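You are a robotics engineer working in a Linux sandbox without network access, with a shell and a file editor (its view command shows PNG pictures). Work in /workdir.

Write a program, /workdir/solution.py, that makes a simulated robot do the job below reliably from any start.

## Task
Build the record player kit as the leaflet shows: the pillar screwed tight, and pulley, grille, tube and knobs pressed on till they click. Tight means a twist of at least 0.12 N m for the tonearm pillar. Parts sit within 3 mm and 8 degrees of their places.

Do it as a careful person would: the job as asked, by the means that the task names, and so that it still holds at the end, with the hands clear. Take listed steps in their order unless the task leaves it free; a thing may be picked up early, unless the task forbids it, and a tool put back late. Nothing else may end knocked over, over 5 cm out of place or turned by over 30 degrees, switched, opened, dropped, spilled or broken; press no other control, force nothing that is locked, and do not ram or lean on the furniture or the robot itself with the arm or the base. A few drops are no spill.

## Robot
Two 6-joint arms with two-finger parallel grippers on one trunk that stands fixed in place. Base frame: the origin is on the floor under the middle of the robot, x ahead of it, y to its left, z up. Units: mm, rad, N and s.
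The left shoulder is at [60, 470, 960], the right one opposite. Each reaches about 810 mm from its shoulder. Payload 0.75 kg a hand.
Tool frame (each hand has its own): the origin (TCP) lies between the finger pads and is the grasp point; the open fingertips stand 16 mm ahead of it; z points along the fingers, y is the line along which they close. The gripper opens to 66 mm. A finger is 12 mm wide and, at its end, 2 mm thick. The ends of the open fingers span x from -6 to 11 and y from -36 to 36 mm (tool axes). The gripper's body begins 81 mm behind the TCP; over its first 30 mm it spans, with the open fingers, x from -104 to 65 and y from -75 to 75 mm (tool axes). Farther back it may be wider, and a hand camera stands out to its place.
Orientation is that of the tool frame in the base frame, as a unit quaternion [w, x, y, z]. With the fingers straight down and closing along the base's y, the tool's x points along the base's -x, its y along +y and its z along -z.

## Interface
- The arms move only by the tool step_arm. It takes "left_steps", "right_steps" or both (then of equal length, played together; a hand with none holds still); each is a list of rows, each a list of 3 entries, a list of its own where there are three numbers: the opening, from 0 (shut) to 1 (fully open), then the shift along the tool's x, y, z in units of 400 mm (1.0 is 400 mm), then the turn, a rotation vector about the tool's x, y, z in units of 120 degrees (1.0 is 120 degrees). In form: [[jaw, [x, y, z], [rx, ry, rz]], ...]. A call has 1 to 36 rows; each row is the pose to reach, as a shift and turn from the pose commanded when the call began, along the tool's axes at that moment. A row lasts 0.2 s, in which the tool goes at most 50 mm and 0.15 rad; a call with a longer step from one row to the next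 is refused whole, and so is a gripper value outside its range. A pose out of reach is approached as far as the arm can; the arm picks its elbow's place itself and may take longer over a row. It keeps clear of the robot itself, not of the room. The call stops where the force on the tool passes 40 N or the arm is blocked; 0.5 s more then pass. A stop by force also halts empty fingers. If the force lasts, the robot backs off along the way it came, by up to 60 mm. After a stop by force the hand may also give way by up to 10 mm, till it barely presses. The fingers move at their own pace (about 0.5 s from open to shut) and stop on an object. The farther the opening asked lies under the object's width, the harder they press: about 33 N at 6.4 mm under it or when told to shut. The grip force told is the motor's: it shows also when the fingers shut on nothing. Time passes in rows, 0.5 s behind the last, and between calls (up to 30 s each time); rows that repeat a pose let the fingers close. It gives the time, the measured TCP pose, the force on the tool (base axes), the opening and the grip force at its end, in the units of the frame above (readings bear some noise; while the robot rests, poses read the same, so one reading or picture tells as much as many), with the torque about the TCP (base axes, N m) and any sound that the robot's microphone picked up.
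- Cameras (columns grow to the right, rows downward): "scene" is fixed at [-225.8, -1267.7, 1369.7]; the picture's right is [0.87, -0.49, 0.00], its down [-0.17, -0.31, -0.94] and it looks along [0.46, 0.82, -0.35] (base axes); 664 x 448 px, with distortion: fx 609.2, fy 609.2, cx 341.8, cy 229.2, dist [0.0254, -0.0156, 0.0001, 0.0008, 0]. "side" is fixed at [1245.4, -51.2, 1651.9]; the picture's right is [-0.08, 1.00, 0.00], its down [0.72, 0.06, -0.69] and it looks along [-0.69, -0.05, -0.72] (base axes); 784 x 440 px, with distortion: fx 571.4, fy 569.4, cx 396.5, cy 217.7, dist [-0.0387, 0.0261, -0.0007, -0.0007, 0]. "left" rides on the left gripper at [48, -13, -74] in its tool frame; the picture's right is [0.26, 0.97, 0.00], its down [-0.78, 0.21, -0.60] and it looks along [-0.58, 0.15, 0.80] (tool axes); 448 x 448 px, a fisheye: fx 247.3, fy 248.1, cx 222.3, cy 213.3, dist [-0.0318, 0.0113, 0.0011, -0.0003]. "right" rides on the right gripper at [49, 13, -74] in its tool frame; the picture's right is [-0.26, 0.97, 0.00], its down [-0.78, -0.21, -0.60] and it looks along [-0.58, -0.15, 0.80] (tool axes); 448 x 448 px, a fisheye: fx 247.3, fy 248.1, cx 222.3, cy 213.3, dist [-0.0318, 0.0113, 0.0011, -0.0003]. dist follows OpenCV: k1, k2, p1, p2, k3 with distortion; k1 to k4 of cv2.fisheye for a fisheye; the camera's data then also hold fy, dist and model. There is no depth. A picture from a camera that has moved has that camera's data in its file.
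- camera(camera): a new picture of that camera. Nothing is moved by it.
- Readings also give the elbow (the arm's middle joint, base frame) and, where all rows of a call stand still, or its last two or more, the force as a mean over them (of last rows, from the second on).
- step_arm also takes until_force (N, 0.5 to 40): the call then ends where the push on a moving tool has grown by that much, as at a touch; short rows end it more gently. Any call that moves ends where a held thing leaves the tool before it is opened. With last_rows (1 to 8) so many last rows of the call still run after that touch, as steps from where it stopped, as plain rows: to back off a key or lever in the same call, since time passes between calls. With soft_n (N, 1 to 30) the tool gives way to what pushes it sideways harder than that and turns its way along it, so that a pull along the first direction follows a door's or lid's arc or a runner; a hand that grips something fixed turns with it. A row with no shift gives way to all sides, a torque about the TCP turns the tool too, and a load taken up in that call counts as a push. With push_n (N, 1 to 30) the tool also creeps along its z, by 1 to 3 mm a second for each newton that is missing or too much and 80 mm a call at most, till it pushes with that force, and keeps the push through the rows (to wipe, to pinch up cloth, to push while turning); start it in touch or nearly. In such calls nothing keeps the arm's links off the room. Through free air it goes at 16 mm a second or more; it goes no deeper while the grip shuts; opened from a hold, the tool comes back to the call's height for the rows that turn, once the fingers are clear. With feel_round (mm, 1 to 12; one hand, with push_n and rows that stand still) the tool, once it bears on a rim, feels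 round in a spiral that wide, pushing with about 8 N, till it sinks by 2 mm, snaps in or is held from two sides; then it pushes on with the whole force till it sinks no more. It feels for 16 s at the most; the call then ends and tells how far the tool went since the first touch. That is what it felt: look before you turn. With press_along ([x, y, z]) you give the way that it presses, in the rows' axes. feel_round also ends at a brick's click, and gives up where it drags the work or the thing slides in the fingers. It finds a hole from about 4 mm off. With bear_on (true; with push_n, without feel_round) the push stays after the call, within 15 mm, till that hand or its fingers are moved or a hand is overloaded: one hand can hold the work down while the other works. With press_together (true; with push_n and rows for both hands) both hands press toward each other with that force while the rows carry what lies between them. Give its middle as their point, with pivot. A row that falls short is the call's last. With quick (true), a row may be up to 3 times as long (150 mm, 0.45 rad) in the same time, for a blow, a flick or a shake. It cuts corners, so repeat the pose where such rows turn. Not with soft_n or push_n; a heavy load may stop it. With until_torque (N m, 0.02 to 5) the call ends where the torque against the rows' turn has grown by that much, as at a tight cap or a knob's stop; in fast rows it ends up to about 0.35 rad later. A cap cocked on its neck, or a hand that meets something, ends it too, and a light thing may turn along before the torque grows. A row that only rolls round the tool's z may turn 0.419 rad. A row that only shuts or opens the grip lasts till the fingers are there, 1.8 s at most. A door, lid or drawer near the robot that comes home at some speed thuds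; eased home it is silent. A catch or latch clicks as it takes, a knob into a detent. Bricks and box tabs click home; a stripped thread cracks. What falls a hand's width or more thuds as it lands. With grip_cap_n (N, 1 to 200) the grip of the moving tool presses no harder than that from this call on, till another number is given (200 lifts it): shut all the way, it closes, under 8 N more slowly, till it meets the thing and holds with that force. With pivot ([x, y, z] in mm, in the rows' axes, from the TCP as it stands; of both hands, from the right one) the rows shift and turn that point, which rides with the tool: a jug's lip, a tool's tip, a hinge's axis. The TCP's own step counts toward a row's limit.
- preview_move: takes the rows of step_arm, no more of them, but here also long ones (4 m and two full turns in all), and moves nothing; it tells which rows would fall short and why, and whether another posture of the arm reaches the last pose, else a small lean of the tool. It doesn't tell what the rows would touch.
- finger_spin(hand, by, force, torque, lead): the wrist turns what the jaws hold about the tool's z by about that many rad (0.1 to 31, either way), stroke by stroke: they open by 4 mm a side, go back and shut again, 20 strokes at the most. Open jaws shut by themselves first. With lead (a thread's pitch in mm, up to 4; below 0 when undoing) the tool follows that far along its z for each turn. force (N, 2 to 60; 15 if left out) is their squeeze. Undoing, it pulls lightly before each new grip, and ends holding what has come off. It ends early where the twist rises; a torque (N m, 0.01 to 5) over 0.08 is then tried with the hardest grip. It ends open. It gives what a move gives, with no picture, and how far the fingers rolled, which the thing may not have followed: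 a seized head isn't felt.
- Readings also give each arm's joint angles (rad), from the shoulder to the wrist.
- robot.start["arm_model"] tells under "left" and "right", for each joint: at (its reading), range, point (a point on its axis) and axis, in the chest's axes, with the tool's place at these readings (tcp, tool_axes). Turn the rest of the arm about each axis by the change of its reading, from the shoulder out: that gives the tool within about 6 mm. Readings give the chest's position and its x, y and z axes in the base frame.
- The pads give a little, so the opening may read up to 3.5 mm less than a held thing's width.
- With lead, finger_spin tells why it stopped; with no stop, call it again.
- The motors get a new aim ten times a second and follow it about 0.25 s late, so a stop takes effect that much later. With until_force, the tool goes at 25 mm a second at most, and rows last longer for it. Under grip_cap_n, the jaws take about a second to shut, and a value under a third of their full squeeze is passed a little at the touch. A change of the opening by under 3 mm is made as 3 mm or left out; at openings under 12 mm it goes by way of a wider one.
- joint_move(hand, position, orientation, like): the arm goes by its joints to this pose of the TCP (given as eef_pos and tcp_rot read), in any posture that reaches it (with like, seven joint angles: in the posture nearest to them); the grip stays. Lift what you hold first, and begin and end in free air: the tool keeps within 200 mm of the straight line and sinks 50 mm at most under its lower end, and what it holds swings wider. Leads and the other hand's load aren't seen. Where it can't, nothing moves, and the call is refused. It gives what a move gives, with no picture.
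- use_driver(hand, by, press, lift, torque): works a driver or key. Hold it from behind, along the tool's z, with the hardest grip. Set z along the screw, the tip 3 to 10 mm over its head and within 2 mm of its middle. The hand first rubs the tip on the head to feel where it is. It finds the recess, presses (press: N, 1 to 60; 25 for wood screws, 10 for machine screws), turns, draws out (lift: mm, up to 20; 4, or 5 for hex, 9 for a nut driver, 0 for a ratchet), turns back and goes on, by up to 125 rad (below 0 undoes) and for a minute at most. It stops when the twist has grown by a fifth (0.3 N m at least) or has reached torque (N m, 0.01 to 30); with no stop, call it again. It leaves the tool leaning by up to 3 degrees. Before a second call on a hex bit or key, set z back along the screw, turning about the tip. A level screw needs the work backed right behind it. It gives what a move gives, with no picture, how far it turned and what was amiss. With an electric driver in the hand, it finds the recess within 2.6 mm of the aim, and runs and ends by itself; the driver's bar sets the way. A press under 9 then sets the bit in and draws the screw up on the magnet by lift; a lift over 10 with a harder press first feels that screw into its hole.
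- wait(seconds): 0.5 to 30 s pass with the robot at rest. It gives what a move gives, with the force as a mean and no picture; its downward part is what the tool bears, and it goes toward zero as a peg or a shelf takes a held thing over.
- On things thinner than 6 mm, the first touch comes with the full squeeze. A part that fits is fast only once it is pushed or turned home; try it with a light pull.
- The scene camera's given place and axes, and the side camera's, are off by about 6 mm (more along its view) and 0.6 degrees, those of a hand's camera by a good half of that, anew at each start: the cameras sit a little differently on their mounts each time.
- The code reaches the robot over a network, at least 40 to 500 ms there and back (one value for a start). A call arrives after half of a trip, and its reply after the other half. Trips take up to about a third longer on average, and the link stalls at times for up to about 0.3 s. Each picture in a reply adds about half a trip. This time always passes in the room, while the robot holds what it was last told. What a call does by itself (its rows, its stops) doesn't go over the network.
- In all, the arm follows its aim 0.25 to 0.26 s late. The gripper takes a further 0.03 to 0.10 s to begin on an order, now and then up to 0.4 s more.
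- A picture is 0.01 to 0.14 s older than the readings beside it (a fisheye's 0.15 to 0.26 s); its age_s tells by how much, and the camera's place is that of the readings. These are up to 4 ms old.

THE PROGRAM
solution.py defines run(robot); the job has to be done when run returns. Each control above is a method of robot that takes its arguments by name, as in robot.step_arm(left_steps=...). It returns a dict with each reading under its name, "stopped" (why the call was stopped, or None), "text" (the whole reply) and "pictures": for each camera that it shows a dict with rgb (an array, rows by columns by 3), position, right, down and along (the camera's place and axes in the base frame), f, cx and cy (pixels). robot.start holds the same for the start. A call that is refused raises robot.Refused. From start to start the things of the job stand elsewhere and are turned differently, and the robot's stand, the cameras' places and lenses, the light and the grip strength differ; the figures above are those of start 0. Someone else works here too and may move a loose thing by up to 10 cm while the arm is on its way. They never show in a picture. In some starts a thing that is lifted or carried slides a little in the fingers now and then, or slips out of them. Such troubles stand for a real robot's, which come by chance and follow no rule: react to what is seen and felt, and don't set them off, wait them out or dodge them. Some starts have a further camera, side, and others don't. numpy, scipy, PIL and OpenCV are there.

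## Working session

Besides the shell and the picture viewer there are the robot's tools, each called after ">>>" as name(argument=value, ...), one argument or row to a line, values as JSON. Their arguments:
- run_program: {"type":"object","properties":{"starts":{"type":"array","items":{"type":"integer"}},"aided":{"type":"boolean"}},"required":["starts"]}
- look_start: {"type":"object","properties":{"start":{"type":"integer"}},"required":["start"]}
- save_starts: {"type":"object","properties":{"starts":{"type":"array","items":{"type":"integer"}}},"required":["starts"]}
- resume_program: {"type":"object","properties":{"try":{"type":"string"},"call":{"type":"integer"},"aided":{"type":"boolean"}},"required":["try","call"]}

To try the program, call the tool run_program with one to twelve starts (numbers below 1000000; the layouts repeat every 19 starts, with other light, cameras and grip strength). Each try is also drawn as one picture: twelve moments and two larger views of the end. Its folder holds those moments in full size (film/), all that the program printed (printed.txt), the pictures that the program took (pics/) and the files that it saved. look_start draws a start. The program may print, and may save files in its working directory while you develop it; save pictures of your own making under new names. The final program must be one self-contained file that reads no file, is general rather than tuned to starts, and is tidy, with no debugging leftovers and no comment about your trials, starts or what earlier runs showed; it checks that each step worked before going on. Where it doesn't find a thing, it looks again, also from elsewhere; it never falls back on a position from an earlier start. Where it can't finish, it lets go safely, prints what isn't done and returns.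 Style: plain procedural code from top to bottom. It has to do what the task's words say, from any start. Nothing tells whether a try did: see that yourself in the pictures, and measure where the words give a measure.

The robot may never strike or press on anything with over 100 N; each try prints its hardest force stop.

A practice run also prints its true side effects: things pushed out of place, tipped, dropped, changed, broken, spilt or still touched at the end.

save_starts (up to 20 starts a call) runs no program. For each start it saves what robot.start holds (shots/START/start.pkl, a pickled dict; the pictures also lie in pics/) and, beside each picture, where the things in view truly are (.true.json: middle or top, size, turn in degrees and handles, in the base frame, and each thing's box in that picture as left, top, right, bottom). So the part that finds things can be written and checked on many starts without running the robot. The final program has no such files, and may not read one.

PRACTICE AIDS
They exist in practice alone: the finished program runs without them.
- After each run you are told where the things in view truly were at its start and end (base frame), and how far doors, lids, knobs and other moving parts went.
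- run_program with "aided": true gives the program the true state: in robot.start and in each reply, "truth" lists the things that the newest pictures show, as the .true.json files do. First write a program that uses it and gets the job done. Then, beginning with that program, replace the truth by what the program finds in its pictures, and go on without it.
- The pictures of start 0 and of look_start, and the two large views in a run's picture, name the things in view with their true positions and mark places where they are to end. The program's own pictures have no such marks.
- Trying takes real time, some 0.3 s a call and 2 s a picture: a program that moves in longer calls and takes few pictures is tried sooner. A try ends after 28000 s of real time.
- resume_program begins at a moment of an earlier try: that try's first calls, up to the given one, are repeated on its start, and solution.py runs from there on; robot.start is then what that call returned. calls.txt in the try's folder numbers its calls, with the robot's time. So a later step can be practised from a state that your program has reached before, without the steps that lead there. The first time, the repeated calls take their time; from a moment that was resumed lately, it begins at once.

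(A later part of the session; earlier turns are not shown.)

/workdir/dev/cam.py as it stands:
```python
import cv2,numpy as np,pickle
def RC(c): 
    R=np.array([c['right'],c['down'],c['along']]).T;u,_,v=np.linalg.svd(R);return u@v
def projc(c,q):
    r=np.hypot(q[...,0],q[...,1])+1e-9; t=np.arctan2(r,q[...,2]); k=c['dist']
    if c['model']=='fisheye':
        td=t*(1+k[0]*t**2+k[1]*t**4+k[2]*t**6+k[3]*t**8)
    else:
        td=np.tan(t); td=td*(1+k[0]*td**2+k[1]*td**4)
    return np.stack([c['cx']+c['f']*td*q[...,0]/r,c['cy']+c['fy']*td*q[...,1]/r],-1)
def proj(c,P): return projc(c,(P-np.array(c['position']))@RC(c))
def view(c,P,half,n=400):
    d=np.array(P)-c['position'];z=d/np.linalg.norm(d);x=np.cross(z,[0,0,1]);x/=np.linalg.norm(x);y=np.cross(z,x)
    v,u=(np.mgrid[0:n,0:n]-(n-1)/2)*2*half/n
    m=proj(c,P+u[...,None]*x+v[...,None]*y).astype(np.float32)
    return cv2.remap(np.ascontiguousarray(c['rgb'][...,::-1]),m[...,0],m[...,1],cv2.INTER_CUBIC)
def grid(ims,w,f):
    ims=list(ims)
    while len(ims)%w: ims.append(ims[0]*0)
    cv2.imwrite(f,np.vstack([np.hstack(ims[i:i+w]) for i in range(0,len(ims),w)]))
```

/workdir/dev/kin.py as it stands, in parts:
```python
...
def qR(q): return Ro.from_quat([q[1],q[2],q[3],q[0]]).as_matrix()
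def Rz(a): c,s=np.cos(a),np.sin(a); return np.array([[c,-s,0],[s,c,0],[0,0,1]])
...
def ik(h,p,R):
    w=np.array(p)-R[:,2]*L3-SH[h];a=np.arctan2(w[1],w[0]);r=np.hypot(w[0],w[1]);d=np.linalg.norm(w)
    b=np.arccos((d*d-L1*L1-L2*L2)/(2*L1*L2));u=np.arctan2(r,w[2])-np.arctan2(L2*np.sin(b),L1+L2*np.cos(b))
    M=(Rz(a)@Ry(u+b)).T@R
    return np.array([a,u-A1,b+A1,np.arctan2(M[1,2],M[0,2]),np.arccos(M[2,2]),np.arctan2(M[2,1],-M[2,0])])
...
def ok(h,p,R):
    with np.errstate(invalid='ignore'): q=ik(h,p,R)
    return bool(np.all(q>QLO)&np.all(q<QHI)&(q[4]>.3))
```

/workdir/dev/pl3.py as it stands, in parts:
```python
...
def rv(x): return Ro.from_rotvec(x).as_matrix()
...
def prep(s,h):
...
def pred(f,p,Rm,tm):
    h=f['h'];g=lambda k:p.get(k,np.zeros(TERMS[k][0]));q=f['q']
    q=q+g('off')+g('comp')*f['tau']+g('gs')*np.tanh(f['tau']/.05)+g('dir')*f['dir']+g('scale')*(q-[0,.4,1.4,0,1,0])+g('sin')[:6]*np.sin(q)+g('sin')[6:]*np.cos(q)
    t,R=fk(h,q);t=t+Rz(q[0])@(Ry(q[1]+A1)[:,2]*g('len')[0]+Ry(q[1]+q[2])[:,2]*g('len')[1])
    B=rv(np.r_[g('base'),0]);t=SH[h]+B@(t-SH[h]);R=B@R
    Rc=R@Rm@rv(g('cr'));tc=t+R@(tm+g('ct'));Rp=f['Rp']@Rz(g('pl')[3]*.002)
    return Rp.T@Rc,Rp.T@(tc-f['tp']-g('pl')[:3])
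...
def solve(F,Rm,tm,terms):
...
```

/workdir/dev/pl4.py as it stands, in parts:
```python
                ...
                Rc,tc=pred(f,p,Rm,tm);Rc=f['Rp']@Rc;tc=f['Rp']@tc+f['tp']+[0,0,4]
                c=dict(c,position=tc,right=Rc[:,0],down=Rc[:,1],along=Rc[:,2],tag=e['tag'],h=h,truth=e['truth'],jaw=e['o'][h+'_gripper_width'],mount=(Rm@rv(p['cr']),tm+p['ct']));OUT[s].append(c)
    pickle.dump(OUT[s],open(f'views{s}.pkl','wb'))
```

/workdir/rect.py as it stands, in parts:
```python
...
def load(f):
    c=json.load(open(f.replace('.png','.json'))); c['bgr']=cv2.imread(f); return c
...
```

```bash
cd /workdir/dev; python3 - <<'E'
from kin import *
from cam import *
np.set_printoptions(precision=1,suppress=True,linewidth=200)
L=pickle.load(open('/workdir/runs/005_start12/log.pkl','rb'));h='right';A=Rz(np.radians(35))
for e in L:
    if e['tag'] in('pre','fine','dither') or e['tag'].startswith('down'):
        o=e['o'];q=ik(h,o[h+'_eef_pos'],qR(o[h+'_tcp_rot']))
        print(e['tag'][:6],A.T@(o[h+'_eef_pos']-np.array([450,-200,900.])),A.T@(o[h+'_eef_pos']-e['cmd'][0]),np.round((ik(h,*e['cmd'])-q)*1000).astype(int))
ims=[e['pic']['rgb'][::-1,::-1,::-1] for e in L if e['tag']=='shape']
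grid([i[20:300,60:400] for i in ims],5,'../v/a.png')
E
```

```text
pre [ 1.9  0.8 -7.7] [-6.1  0.8 -7.7] [ -1  -5 -19  -1  -1   0]
fine [ 1.9  0.8 -8.2] [-6.4  0.8 -8.2] [ -1  -5 -21  -1   1   0]
fine [ 1.9  0.8 -8.2] [-6.6  0.8 -8.2] [ -1  -4 -23  -1   2   0]
fine [ 2.6  0.9 -7.9] [-6.2  0.9 -7.9] [ -2  -4 -22  -1   3  -1]
fine [ 2.6  0.9 -7.9] [-6.4  0.9 -7.9] [ -2  -3 -23  -1   3  -1]
fine [ 3.5  1.  -8.7] [-5.7  1.  -8.7] [ -2  -6 -21  -1   4  -1]
fine [ 3.8  1.  -9. ] [-5.7  1.1 -9. ] [ -2  -8 -19  -1   2  -1]
fine [ 3.8  1.  -9. ] [-6.   1.1 -9. ] [ -2  -7 -20  -1   2  -1]
fine [ 3.8  1.  -9. ] [-6.2  1.1 -9. ] [ -2  -6 -22  -1   3  -1]
fine [ 3.8  1.  -9. ] [-6.5  1.1 -9. ] [ -2  -5 -23  -1   4  -1]
fine [ 4.3  1.  -8.6] [-6.2  1.1 -8.6] [ -2  -4 -23  -1   5  -1]
fine [ 4.3  1.  -8.6] [-6.5  1.1 -8.6] [ -2  -3 -25  -1   5  -1]
fine [ 4.3  1.  -8.6] [-6.7  1.1 -8.6] [ -2  -3 -26  -1   6  -1]
fine [ 4.9  1.1 -9.2] [-6.3  1.1 -9.2] [ -2  -4 -25  -1   7  -1]
fine [ 4.9  1.1 -9.2] [-6.6  1.1 -9.2] [ -2  -4 -26  -1   7  -1]
fine [ 4.9  1.1 -9.2] [-6.8  1.1 -9.2] [ -2  -3 -28  -1   8  -1]
fine [ 5.7  0.9 -7.8] [-6.2  0.9 -7.8] [ -1  -3 -22  -1   3  -1]
pre [ 5.6  5.6 -8.1] [-6.4 -2.4 -8.1] [  5  -3 -24  -1   4   4]
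fine [ 5.6  5.6 -8.1] [-6.4 -2.6 -8.1] [  6  -3 -24  -1   4   5]
fine [ 5.9  6.  -8.9] [-6.1 -2.5 -8.9] [  6  -6 -21  -2   3   5]
fine [ 5.9  6.  -8.9] [-6.1 -2.7 -8.9] [  6  -6 -21  -2   3   5]
fine [ 5.9  6.  -8.9] [-6.1 -3.  -8.9] [  7  -6 -21  -2   3   4]
fine [ 5.9  6.  -8.9] [-6.1 -3.2 -8.9] [  7  -6 -21  -2   3   4]
fine [ 5.9  7.6 -9. ] [-6.1 -1.9 -9. ] [  4  -6 -21  -2   3   2]
fine [ 5.9  7.6 -9. ] [-6.1 -2.1 -9. ] [  5  -6 -21  -2   3   2]
fine [ 5.9  7.6 -9. ] [-6.1 -2.4 -9. ] [  5  -6 -21  -2   3   3]
fine [ 5.9  7.6 -9. ] [-6.1 -2.6 -9. ] [  6  -6 -21  -2   3   3]
fine [ 5.9  7.6 -9. ] [-6.1 -2.9 -9. ] [  7  -6 -21  -2   3   4]
fine [ 5.9  7.6 -9. ] [-6.1 -3.1 -9. ] [  7  -6 -21  -2   3   4]
fine [ 5.9  7.6 -9. ] [-6.1 -3.4 -9. ] [  8  -6 -21  -2   3   5]
fine [ 5.9  7.6 -9. ] [-6.1 -3.6 -9. ] [  8  -6 -22  -2   3   5]
fine [ 6.5  7.9 -8.8] [-5.5 -3.5 -8.8] [  8  -7 -20  -1   4   5]
fine [ 6.5  9.3 -8.4] [-5.5 -2.4 -8.4] [  5  -6 -19  -1   3   2]
fine [ 6.5  9.3 -8.4] [-5.5 -2.6 -8.4] [  6  -6 -19  -1   3   3]
pre [  8.9   9.3 -13.9] [-3.1 -2.7 -5.9] [ 6 -9 -6 -2 -4  3]
fine [  9.    9.2 -13.9] [-3.  -2.7 -5.6] [ 6 -9 -5 -2 -5  4]
fine [  9.1   9.2 -14. ] [-2.9 -2.7 -5.5] [ 6 -9 -4 -2 -5  4]
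fine [  9.1   9.2 -14. ] [-2.9 -2.7 -5.2] [ 6 -9 -4 -2 -6  4]
fine [  9.6   9.3 -14. ] [-2.5 -2.6 -5. ] [ 6 -7 -6 -3 -1  4]
fine [ 10.1   9.3 -14.1] [-2.  -2.6 -4.9] [ 6 -7 -5 -2  0  3]
fine [ 10.1   9.3 -14.1] [-2.  -2.6 -4.6] [ 6 -7 -5 -2 -1  3]
fine [  9.3   9.2 -15.3] [-2.7 -2.7 -5.5] [ 6 -7 -8 -3  1  4]
fine [  9.3   9.2 -15.3] [-2.7 -2.7 -5.3] [ 6 -6 -8 -3  0  4]
fine [  9.3   9.2 -15.3] [-2.7 -2.7 -5. ] [ 6 -6 -8 -3  0  4]
fine [  9.3   9.2 -15.3] [-2.7 -2.7 -4.8] [ 6 -6 -7 -3 -1  4]
fine [  8.9   9.4 -16.1] [-3.1 -2.5 -5.4] [ 6 -7 -7 -1 -2  3]
fine [  9.3   9.4 -16.2] [-2.8 -2.6 -5.2] [ 6 -6 -8 -3  0  4]
fine [  9.3   9.4 -16.2] [-2.8 -2.6 -5. ] [ 6 -6 -8 -3 -1  4]
fine [  9.3   9.4 -16.2] [-2.8 -2.6 -4.7] [ 6 -6 -7 -3 -1  4]
fine [  9.3   9.1 -16.1] [-2.7 -2.8 -4.4] [ 7 -4 -9 -2  1  4]
fine [  9.2   9.2 -16.3] [-2.8 -2.8 -4.3] [ 6 -4 -9 -2  1  4]
down20 [ 10.7   9.6 -15.6] [-1.3 -2.4 -3.6] [ 5 -7 -1 -1 -2  2]
down20 [  9.5   9.4 -14.2] [-2.5 -2.6 -2.2] [ 6 -1 -7 -1 -3  3]
down20 [  9.7   9.2 -12.3] [-2.3 -2.8 -0.3] [ 6  1 -2 -1 -9  3]
down20 [ 10.8   9.4 -14.5] [-1.2 -2.6 -2.5] [ 6 -6  1 -1 -5  3]
down20 [  9.4   9.3 -16.2] [-2.6 -2.7 -4.2] [  6  -3 -10  -1   3   3]
down20 [  9.    9.6 -17.1] [-3.  -2.4 -5.1] [  5  -3 -13  -1   6   2]
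down3 [  9.6   9.4 -16.4] [-2.4 -2.6 -4.4] [ 6 -4 -9 -1  3  3]
down3 [  9.8   9.3 -16.5] [-2.2 -2.6 -4.5] [ 6 -5 -8 -1  2  3]
down3 [  9.6   9.3 -15.6] [-2.5 -2.6 -3.6] [ 6 -3 -8 -1  1  3]
down3 [ 10.4   9.3 -15.8] [-1.6 -2.6 -3.8] [ 6 -6 -3 -1 -1  3]
down3 [ 10.    9.5 -15.8] [-2.  -2.5 -3.8] [ 6 -6 -4 -2 -3  3]
down3 [ 10.    9.4 -15.8] [-2.  -2.6 -3.8] [ 6 -4 -6 -1  0  3]
down1 [  8.2   9.6 -16.3] [-3.9 -2.4 -4.3] [  5   1 -17  -1   6   2]
down1 [  9.4   9.4 -16.1] [-2.6 -2.5 -4.1] [ 6 -4 -8 -2  0  3]
down1 [  9.7   9.6 -15.3] [-2.4 -2.3 -3.3] [ 5 -3 -7 -1  0  2]
down1 [ 10.6   9.4 -15.4] [-1.4 -2.5 -3.4] [ 6 -6 -2 -1 -2  3]
down1 [  9.8   9.5 -16.6] [-2.2 -2.5 -4.6] [ 6 -6 -6 -2  0  3]
down1 [ 10.    9.4 -16.1] [-2.  -2.6 -4.1] [ 6 -5 -6 -1  1  3]
dither [  5.6  10.4 -24.7] [ -6.5  -1.6 -12.7] [  3 -18 -14   1  -4  -1]
dither [  6.9  11.6 -25.6] [ -5.2  -0.4 -13.6] [  1 -22 -11  -1  -1   0]
dither [  5.7  11.1 -22.9] [ -6.3  -0.8 -10.9] [  2 -16 -12  -1  -8   5]
dither [  6.7  11.9 -22. ] [ -5.3  -0.1 -10. ] [  0 -12 -16   0   2   3]
dither [  7.   11.7 -25.2] [ -5.   -0.2 -13.2] [  0 -21 -11   2   0  -3]
dither [  8.   11.8 -26.7] [ -4.   -0.1 -14.7] [  0 -26  -8   0   2   3]
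```

View /workdir/v/a.png

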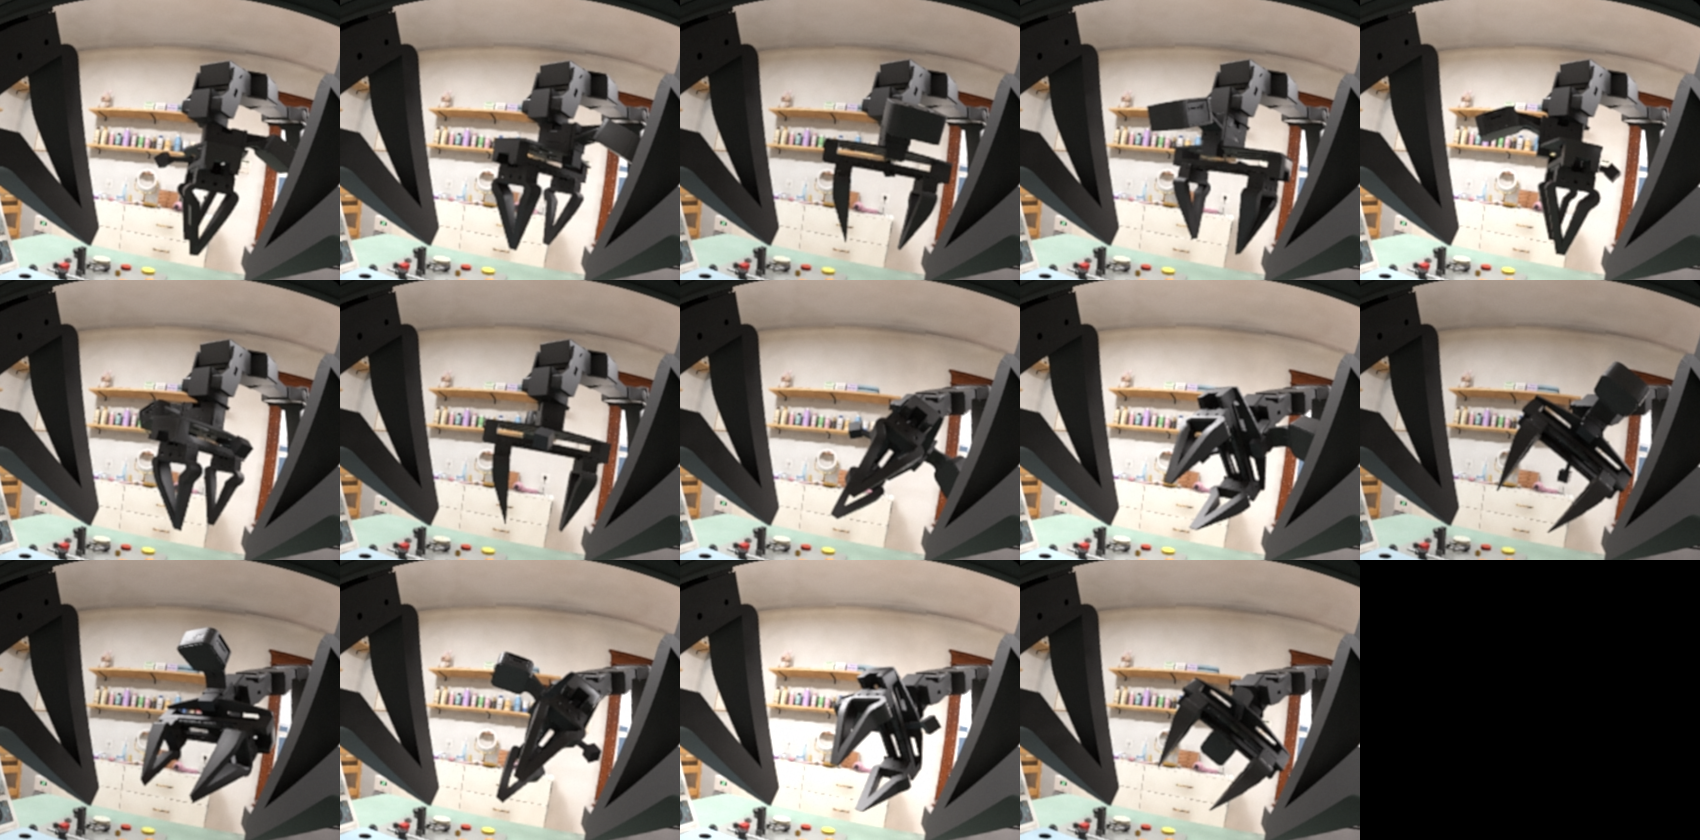

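```bash
cd /workdir/dev; cat > gs.py <<'E'
from pl3 import *
L=pickle.load(open('/workdir/runs/005_start12/log.pkl','rb'));M={}
for h in('left','right'):
    F,Rm,tm=prep(12,h);M[h]=(solve(F,Rm,tm,['off','cr','ct','pl','base'])[0],Rm,tm,F[0])
def campose(h,o):
    p,Rm,tm,f0=M[h];q=ik(h,o[h+'_eef_pos'],qR(o[h+'_tcp_rot']));f=dict(h=h,q=q,tau=0*q,dir=0*q,Rp=f0['Rp'],tp=f0['tp']);Rc,tc=pred(f,p,Rm,tm)
    Rt=Rc@(Rm@rv(p['cr'])).T;return Rc,tc,Rt,tc-Rt@(tm+p['ct'])
def sect(c,R,t,ax,off,u0,u1,z0,z1,s,g):
    Z,U=np.mgrid[z0:z1:s,u0:u1:s];P=np.stack([U,U*0+off,Z] if ax==0 else [U*0+off,U,Z],-1);m=projc(c,(P-t)@R).astype(np.float32)
    im=cv2.remap((255*(c['rgb'][...,::-1]/255)**.55).astype(np.uint8),m[...,0],m[...,1],cv2.INTER_CUBIC)
    for u in range(u0,u1,g):
        cv2.putText(im,str(u),(int((u-u0)/s),12),0,.35,(0,0,255))
        for z in range(z0,z1,g): cv2.drawMarker(im,(int((u-u0)/s),int((z-z0)/s)),(0,0,255),0,5);cv2.putText(im,str(z),(0,int((z-z0)/s)),0,.35,(0,0,255))
    return im
E=[e for e in L if e['tag']=='shape'];ims=[]
for k,ax in((4,0),(0,0),(2,1),(6,1)):
    e=E[k];Rc,tc,_,_=campose('left',e['o']);_,_,Rt,tt=campose('right',e['o']);print(Rt.T@(tc-tt))
    ims.append(sect(e['pic'],Rt.T@Rc,Rt.T@(tc-tt),ax,0,-140,100,-240,40,.5,20))
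a=np.hstack(ims);ims=[]
V=[c for c in pickle.load(open('views12.pkl','rb')) if c['tag']=='jaw'];print([c['jaw'] for c in V])
for k,sg in((4,1),(4,-1),(9,-1),(7,-1)):
    c=V[k];ims.append(sect(c,*c['mount'],0,sg*c['jaw']/2,-40,56,-80,30,.2,10))
cv2.imwrite('../v/a.png',np.vstack([a,np.hstack(ims)]))
E
python3 gs.py
```

```text
[-50.66 287.26 -53.14]
[  48.71 -289.02  -56.51]
[-287.1   -52.68  -54.23]
[286.67  51.26 -53.11]
[0.0, 13.1, 26.0, 46.0, 66.0, 0.0, 13.1, 26.0, 46.0, 66.0]
```

View /workdir/v/a.png

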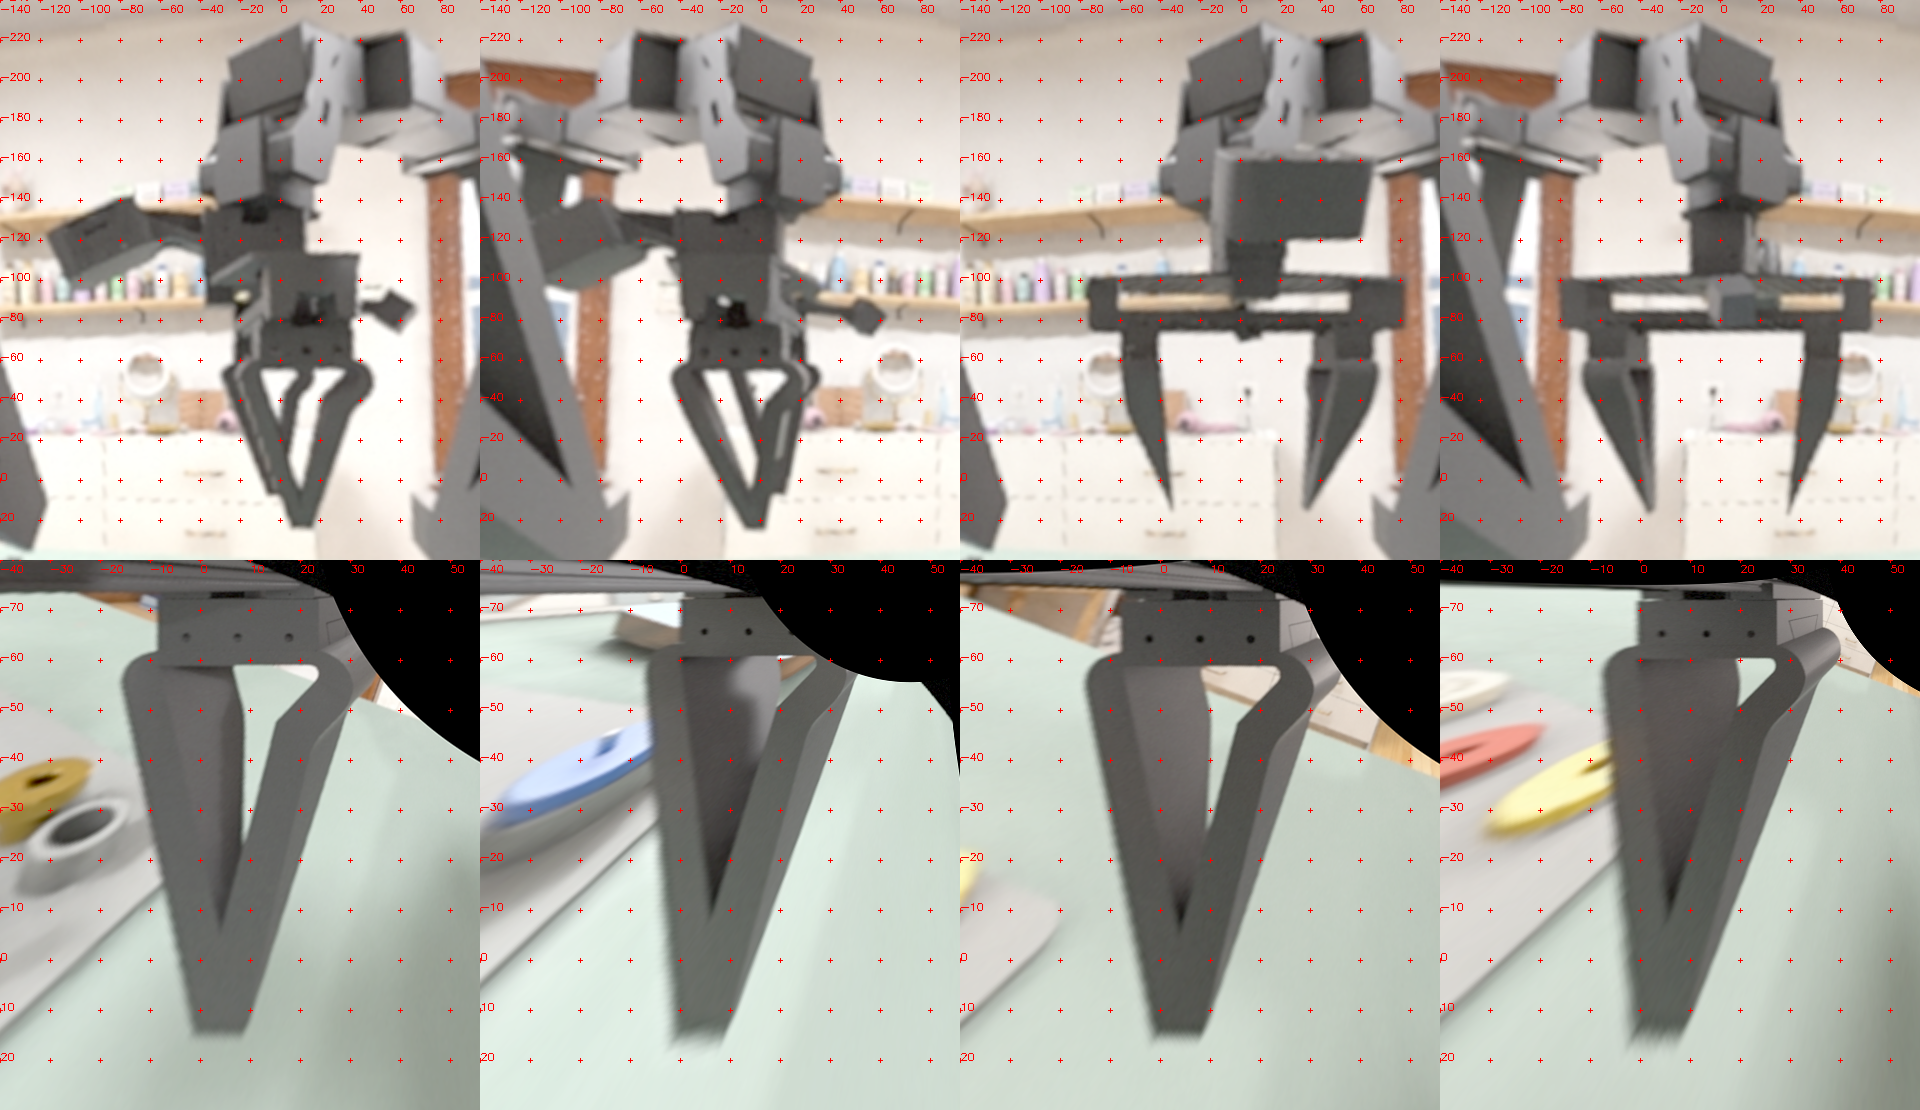

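```bash
cd /workdir; mkdir -p src
cat > src/10_arm.py <<'E'
"""Builds the record player kit in the order of its leaflet.

The hand cameras are calibrated on the plinth, the parts are found by fitting their outlines, and the
plinth is slid into reach. Each part is then picked up, stood upright or handed over where that is
needed, put in its place and checked. Units are mm, rad and N; poses are 4 x 4 matrices.
"""
import itertools

import cv2
import numpy as np
from scipy.spatial.transform import Rotation

HANDS = ("left", "right")
UP = np.array([0.0, 0.0, 1.0])


# ---------------------------------------------------------------- poses

def make_pose(rotation=None, place=(0.0, 0.0, 0.0)):
    """One pose or an array of them, from rotation matrices and places."""
    rotation = np.eye(3) if rotation is None else np.asarray(rotation)
    place = np.asarray(place, float)
    pose = np.zeros(np.broadcast_shapes(rotation.shape[:-2], place.shape[:-1]) + (4, 4))
    pose[..., :3, :3] = rotation
    pose[..., :3, 3] = place
    pose[..., 3, 3] = 1.0
    return pose


def shift(x, y, z):
    return make_pose(None, np.stack(np.broadcast_arrays(x, y, z), -1))


def turn(axis, angle):
    """Rotation about "x", "y" or "z", for one angle or an array of them."""
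    angle = np.asarray(angle, float)
    i, j = {"x": (1, 2), "y": (2, 0), "z": (0, 1)}[axis]
    pose = np.tile(np.eye(4), angle.shape + (1, 1))
    pose[..., i, i] = pose[..., j, j] = np.cos(angle)
    pose[..., j, i] = np.sin(angle)
    pose[..., i, j] = -np.sin(angle)
    return pose


def from_twist(twist):
    """The pose given by a rotation vector and a shift."""
    return make_pose(cv2.Rodrigues(np.array(twist[:3], float))[0], twist[3:6])


def to_twist(pose):
    return np.r_[Rotation.from_matrix(pose[:3, :3]).as_rotvec(), pose[:3, 3]]


def inverse(pose):
    back = np.swapaxes(pose[..., :3, :3], -1, -2)
    return make_pose(back, -(back @ pose[..., :3, 3:])[..., 0])


def transform(pose, points):
    """Points (n, 3) under one pose or an array of them, or one point under one pose."""
    points = np.asarray(points)
    if points.ndim == 1:
        return pose[..., :3, :3] @ points + pose[..., :3, 3]
    return points @ np.swapaxes(pose[..., :3, :3], -1, -2) + pose[..., None, :3, 3]


def dot(a, b):
    return np.einsum("...i,...i->...", a, b)


def length(vector):
    return np.sqrt(dot(vector, vector))


def unit(vector):
    return vector / (length(vector)[..., None] + 1e-9)


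def heading(vector):
    return np.arctan2(vector[..., 1], vector[..., 0])


def wrap(angle):
    return (angle + np.pi) % (2 * np.pi) - np.pi


def tool_pose(place, bearing=0.0, lean=0.0, spin=0.0, roll=0.0):
    """Fingers down, then leaning toward the bearing and spun about their own axis."""
    return (make_pose(None, place) @ turn("z", bearing) @ turn("y", np.pi - np.asarray(lean))
            @ turn("x", roll) @ turn("z", spin))


# ---------------------------------------------------------------- arm model

UPPER_ARM, ELBOW_CROOK, FOREARM, HAND = np.hypot(300, 60), np.arctan2(60, 300), 300.0, 199.6
JOINT_LOW = np.array([-2.0, -0.9, 0.27, -2.3, 0.3, -2.9])
JOINT_HIGH = np.array([2.0, 1.205, 2.7, 2.3, 2.1, 2.9])
JOINT_FRICTION = np.array([4.5, 10.5, 7.0, 2.0, 2.0, 4.5]) / 1000    # rad by which a joint trails its aim
JOINT_SAG = np.array([0.0, 2.8, 3.3, 13.0, 13.0, 60.0]) / 1000        # rad per N m of the arm's own weight
JOINT_STIFFNESS = np.array([43.0, 265.0, 227.0, 78.0, 37.0, 10.4])    # N m per rad


def arm_frames(joints):
    """The frames of the six joints and of the tool, seen from the shoulder."""
    q = np.moveaxis(np.asarray(joints), -1, 0)
    links = (turn("z", q[0]), turn("y", q[1]), shift(60, 0, 300) @ turn("y", q[2]),
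             shift(0, 0, FOREARM) @ turn("z", q[3]), turn("y", q[4]), turn("z", q[5]), shift(0, 0, HAND))
    return list(itertools.accumulate(links, np.matmul))


def solve_joints(pose):
    """The joints that give a tool pose seen from the shoulder; NaN where it is too far."""
    wrist = pose[..., :3, 3] - HAND * pose[..., :3, 2]
    with np.errstate(invalid="ignore"):
        bend = np.arccos((dot(wrist, wrist) - UPPER_ARM ** 2 - FOREARM ** 2) / (2 * UPPER_ARM * FOREARM))
    rise = (np.arctan2(length(wrist[..., :2]), wrist[..., 2])
            - np.arctan2(FOREARM * np.sin(bend), UPPER_ARM + FOREARM * np.cos(bend)))
    rest = turn("y", -rise - bend) @ turn("z", -heading(wrist)) @ pose
    return np.stack([heading(wrist), rise - ELBOW_CROOK, bend + ELBOW_CROOK, heading(rest[..., :3, 2]),
                     np.arccos(np.clip(rest[..., 2, 2], -1, 1)), np.arctan2(rest[..., 2, 1], -rest[..., 2, 0])], -1)


def tool_at(arm, joints):
    """Where the tool truly is at these joint readings."""
    return arm["base"] @ arm_frames(joints + arm["offsets"])[-1]


def joints_for(arm, pose):
    """The joint readings at which the tool truly has this pose."""
    return solve_joints(inverse(arm["base"]) @ pose) - arm["offsets"]


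def within_limits(joints):
    """Whether the joints are in range, with the hand's housing clear of the forearm."""
    folded = (joints[..., 4] > 1.7) & (np.abs(joints[..., 5]) > 2.2)
    return np.all((joints > JOINT_LOW) & (joints < JOINT_HIGH), -1) & ~folded


def jacobian(joints, point=(0.0, 0.0, 0.0), frame=6):
    """How each joint moves a point that is fixed in one of the arm's frames (3 x 6, mm per rad)."""
    frames = np.array(arm_frames(joints))
    axes = frames[np.arange(6), :3, [2, 1, 1, 2, 1, 2]]
    moves = np.cross(axes, transform(frames[frame], point) - frames[:6, :3, 3])
    return moves.T * (np.arange(6) <= frame)


def sag(arm, joints):
    """How far the joints must be aimed past their readings to bear the arm's weight and its load."""
    weights = ((7.8, (36, 0, 180), 1), (7.4, (0, 0, 150), 2), (8.8, (-5, 0, 80), 5))
    own = sum(weight * jacobian(joints, point, frame)[2] for weight, point, frame in weights)
    return (own * JOINT_SAG + arm["load"] * jacobian(joints)[2] / JOINT_STIFFNESS) / 1000


# ---------------------------------------------------------------- motion

JAW_OPEN = 66.0


def read_pose(reply, hand):
    w, x, y, z = reply[hand + "_tcp_rot"]
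    return make_pose(Rotation.from_quat([x, y, z, w]).as_matrix(), reply[hand + "_eef_pos"])


def camera_pose(picture):
    axes = np.array([picture["right"], picture["down"], picture["along"]]).T
    return make_pose(Rotation.from_matrix(axes).as_matrix(), picture["position"])


def new_arm(robot, hand):
    """What is known of an arm before it is calibrated."""
    start = robot.start
    shoulder = make_pose(None, np.round(np.add(start["chest position"], start["arm_model"][hand]["point"][1])))
    picture = start["pictures"].get(hand) or robot.camera(camera=hand)["pictures"][hand]
    mount = inverse(read_pose(start, hand)) @ camera_pose(picture)
    return {"hand": hand, "shoulder": shoulder, "given_mount": mount, "base": shoulder, "mount": mount,
            "offsets": np.zeros(6), "errors": np.zeros(17), "jaw": JAW_OPEN, "load": 0.0, "way": np.zeros(6)}


def note_readings(cell, reply):
    cell["reply"] = reply
    for hand in HANDS:
        arm = cell[hand]
        arm["read"] = read_pose(reply, hand)
        arm["joints"] = solve_joints(inverse(arm["shoulder"]) @ arm["read"])
        arm["tool"] = tool_at(arm, arm["joints"])
        arm["width"] = reply[hand + "_gripper_width"]


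def jump(cell, hand, joints):
    """Go to these joints by an absolute move, after which the arm's aim is known exactly."""
    arm = cell[hand]
    aim = joints + sag(arm, joints)
    pose = arm["shoulder"] @ arm_frames(aim)[-1]
    x, y, z, w = Rotation.from_matrix(pose[:3, :3]).as_quat().tolist()
    mirror = np.array([-1, 1, 1, -1, 1, -1]) if hand == "left" else 1
    reply = cell["robot"].joint_move(hand=hand, position=pose[:3, 3].tolist(), orientation=[w, x, y, z],
                                     like=np.insert(aim * mirror, 2, 0.0).tolist())
    arm["aim"], arm["way"] = aim, np.sign(joints - arm["joints"])
    note_readings(cell, reply)


def short_steps(start, aims):
    """The aims, with more between them where a step is longer than a row may be. One row per arm."""
    steps = [start]
    for aim in aims:
        moves = [to_twist(move) for move in inverse(arm_frames(steps[-1])[-1]) @ arm_frames(aim)[-1]]
        count = int(max(max(length(move[:3]) / 0.143, length(move[3:]) / 47) for move in moves)) + 1
        steps += list(np.linspace(steps[-1], aim, count + 1)[1:])
    return np.array(steps[1:])


def play(cell, aims, **options):
    """Aim the joints of one or both arms row by row. Tells whether all rows ran."""
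    arms = [cell[hand] for hand in aims]
    steps = short_steps(np.array([arm["aim"] for arm in arms]), np.stack(list(aims.values()), 1))
    for chunk in np.array_split(steps, -(-len(steps) // 36)):
        rows = {}
        for index, arm in enumerate(arms):
            moves = inverse(arm_frames(arm["aim"])[-1]) @ arm_frames(chunk[:, index])[-1]
            rows[arm["hand"] + "_steps"] = [
                [float(np.clip(arm["jaw"] / JAW_OPEN, 0, 1)), (move[3:] / 400).tolist(),
                 (move[:3] / np.radians(120)).tolist()] for move in map(to_twist, moves)]
            arm["aim"] = chunk[-1, index]
        note_readings(cell, cell["robot"].step_arm(**rows, **options))
        if cell["reply"]["stopped"]:
            for arm in arms:
                arm["aim"] = arm["joints"] + sag(arm, arm["joints"])
            return False
    return True


def aims_along(arm, path):
    """Aims that lead the joints along a path in spite of their sag and friction."""
    aims, last = [], arm["joints"]
    for joints in path:
        arm["way"] = np.clip(arm["way"] + (joints - last) / 0.002, -1, 1)
        aims.append(joints + sag(arm, joints) + JOINT_FRICTION * arm["way"])
        last = joints
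    return aims


def joint_line(start, end, pace=42.0):
    """Rows from one set of joints to another, without the first."""
    poses = arm_frames(np.linspace(start, end, 9))[-1]
    moves = np.array([to_twist(move) for move in inverse(poses[:-1]) @ poses[1:]])
    count = int(8 * max(length(moves[:, :3]).max() / 0.13, length(moves[:, 3:]).max() / pace)) + 1
    return list(np.linspace(start, end, count + 1)[1:])


def park_joints(arm):
    side = np.sign(arm["shoulder"][1, 3])
    return joints_for(arm, tool_pose([350, 520 * side, 1000], 0.17 * side))
E
cat > dev/tail_collect.py <<'E'


def take_raw(cell, hand, tag):
    arm = cell[hand]
    p = cell["robot"].camera(camera=hand)["pictures"][hand]
    cell["log"].append(dict(hand=hand, tag=tag, picture=p, read=arm["read"], width=arm["width"]))

def run(robot):
    import pickle
    cell = {"robot": robot, "log": [], **{h: new_arm(robot, h) for h in HANDS}}
    note_readings(cell, robot.start)
    for h in HANDS: jump(cell, h, park_joints(cell[h]))
    truth = {}
    for c in ('scene', 'side'):
        try: truth.update({(t['name'], t['centre'][0]): t for t in robot.camera(camera=c)['truth']})
        except Exception as e: print(e)
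    C = np.array([t for t in truth.values() if t['name'] == 'player plinth'][0]['centre'])
    def go(h, q, tag):
        a = aims_along(cell[h], joint_line(cell[h]["joints"], q)); play(cell, {h: a + a[-1:]}); take_raw(cell, h, tag)
        cell["log"][-1].update(want=q, got=cell[h]["joints"], way=cell[h]["way"])
    for h in HANDS:
        arm = cell[h]; side = np.sign(arm["shoulder"][1, 3])
        go(h, joints_for(arm, tool_pose([480, side * 110, 1040], -side * .7, .35, 0)), 'first')
        rng = np.random.default_rng(0); n = 4000
        place = np.c_[rng.uniform(300, 580, n), C[1] + rng.uniform(-260, 260, n), rng.uniform(890, 1000, n)]
        T = tool_pose(place, rng.uniform(-np.pi, np.pi, n), rng.uniform(0, .7, n), rng.uniform(-np.pi, np.pi, n))
        q = joints_for(arm, T); sight = unit(transform(inverse(T), C) - arm["mount"][:3, 3])
        q = q[within_limits(q) & (sight @ [-.15, 0, .99] > .96) & (np.abs(q[:, 5]) < 2)]
        chosen = [arm["joints"]]
        for i in range(7): chosen.append(q[np.argmax(length((q[:, None] - np.array(chosen)) * [2, 1, 1, 1, 2, .6]).min(1))])
        print(len(q))
        for x in sorted(chosen[1:], key=lambda x: x[5]): go(h, x, 'cal')
        for k, y in enumerate((40, 170, 300, 430)):
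            for x in (400, 510, 620)[::1 if k % 2 else -1]:
                p = np.array([x, y * side, 910]); b = heading(p - arm["base"][:3, 3])
                Q = joints_for(arm, tool_pose(p, b, np.arange(0, .7, .05), b + (.5 if (k + x // 110) % 2 else -.5))); ok = within_limits(Q)
                if ok.any(): go(h, Q[ok][0], 'survey')
        play(cell, {h: aims_along(arm, joint_line(arm["joints"], park_joints(arm)))})
    pickle.dump(dict(log=cell["log"], truth=list(truth.values()), arms={h: cell[h] for h in HANDS}), open('log.pkl', 'wb'))
E
cat > build.sh <<'E'
#!/bin/bash
# usage: build.sh [dev tail files]
cd /workdir; cat src/*.py "$@" > solution.py; cat src/*.py > dev/sol.py; python3 -m py_compile solution.py
E
chmod +x build.sh; ./build.sh dev/tail_collect.py
cd dev; python3 - <<'E'
from cam import *
from scipy.optimize import least_squares
# platform corner and leaflet top corners from start 0 pictures
d=pickle.load(open('/workdir/shots/0/start.pkl','rb'))['pictures']
def tri(obs): 
    r=least_squares(lambda P:np.concatenate([proj(d[c],P)-u for c,u in obs]),[400,0,800.]);print(r.x.round(),r.fun.round(1))
tri([('side',(201,115)),('scene',(362,392))]);tri([('side',(204,138)),('scene',(361,436))])
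tri([('side',(681,376)),('scene',(409,132)),('left',(209,384))])
E
```

```text
[ 169. -615.  830.] [-3.6  3.3 -2.7 -1.3]
[ 164. -624.  759.] [-2.5  2.2 -1.8 -0.8]
[870. 278. 991.] [-3.2  1.9 -2.1 -0.5  4.8  4. ]
```

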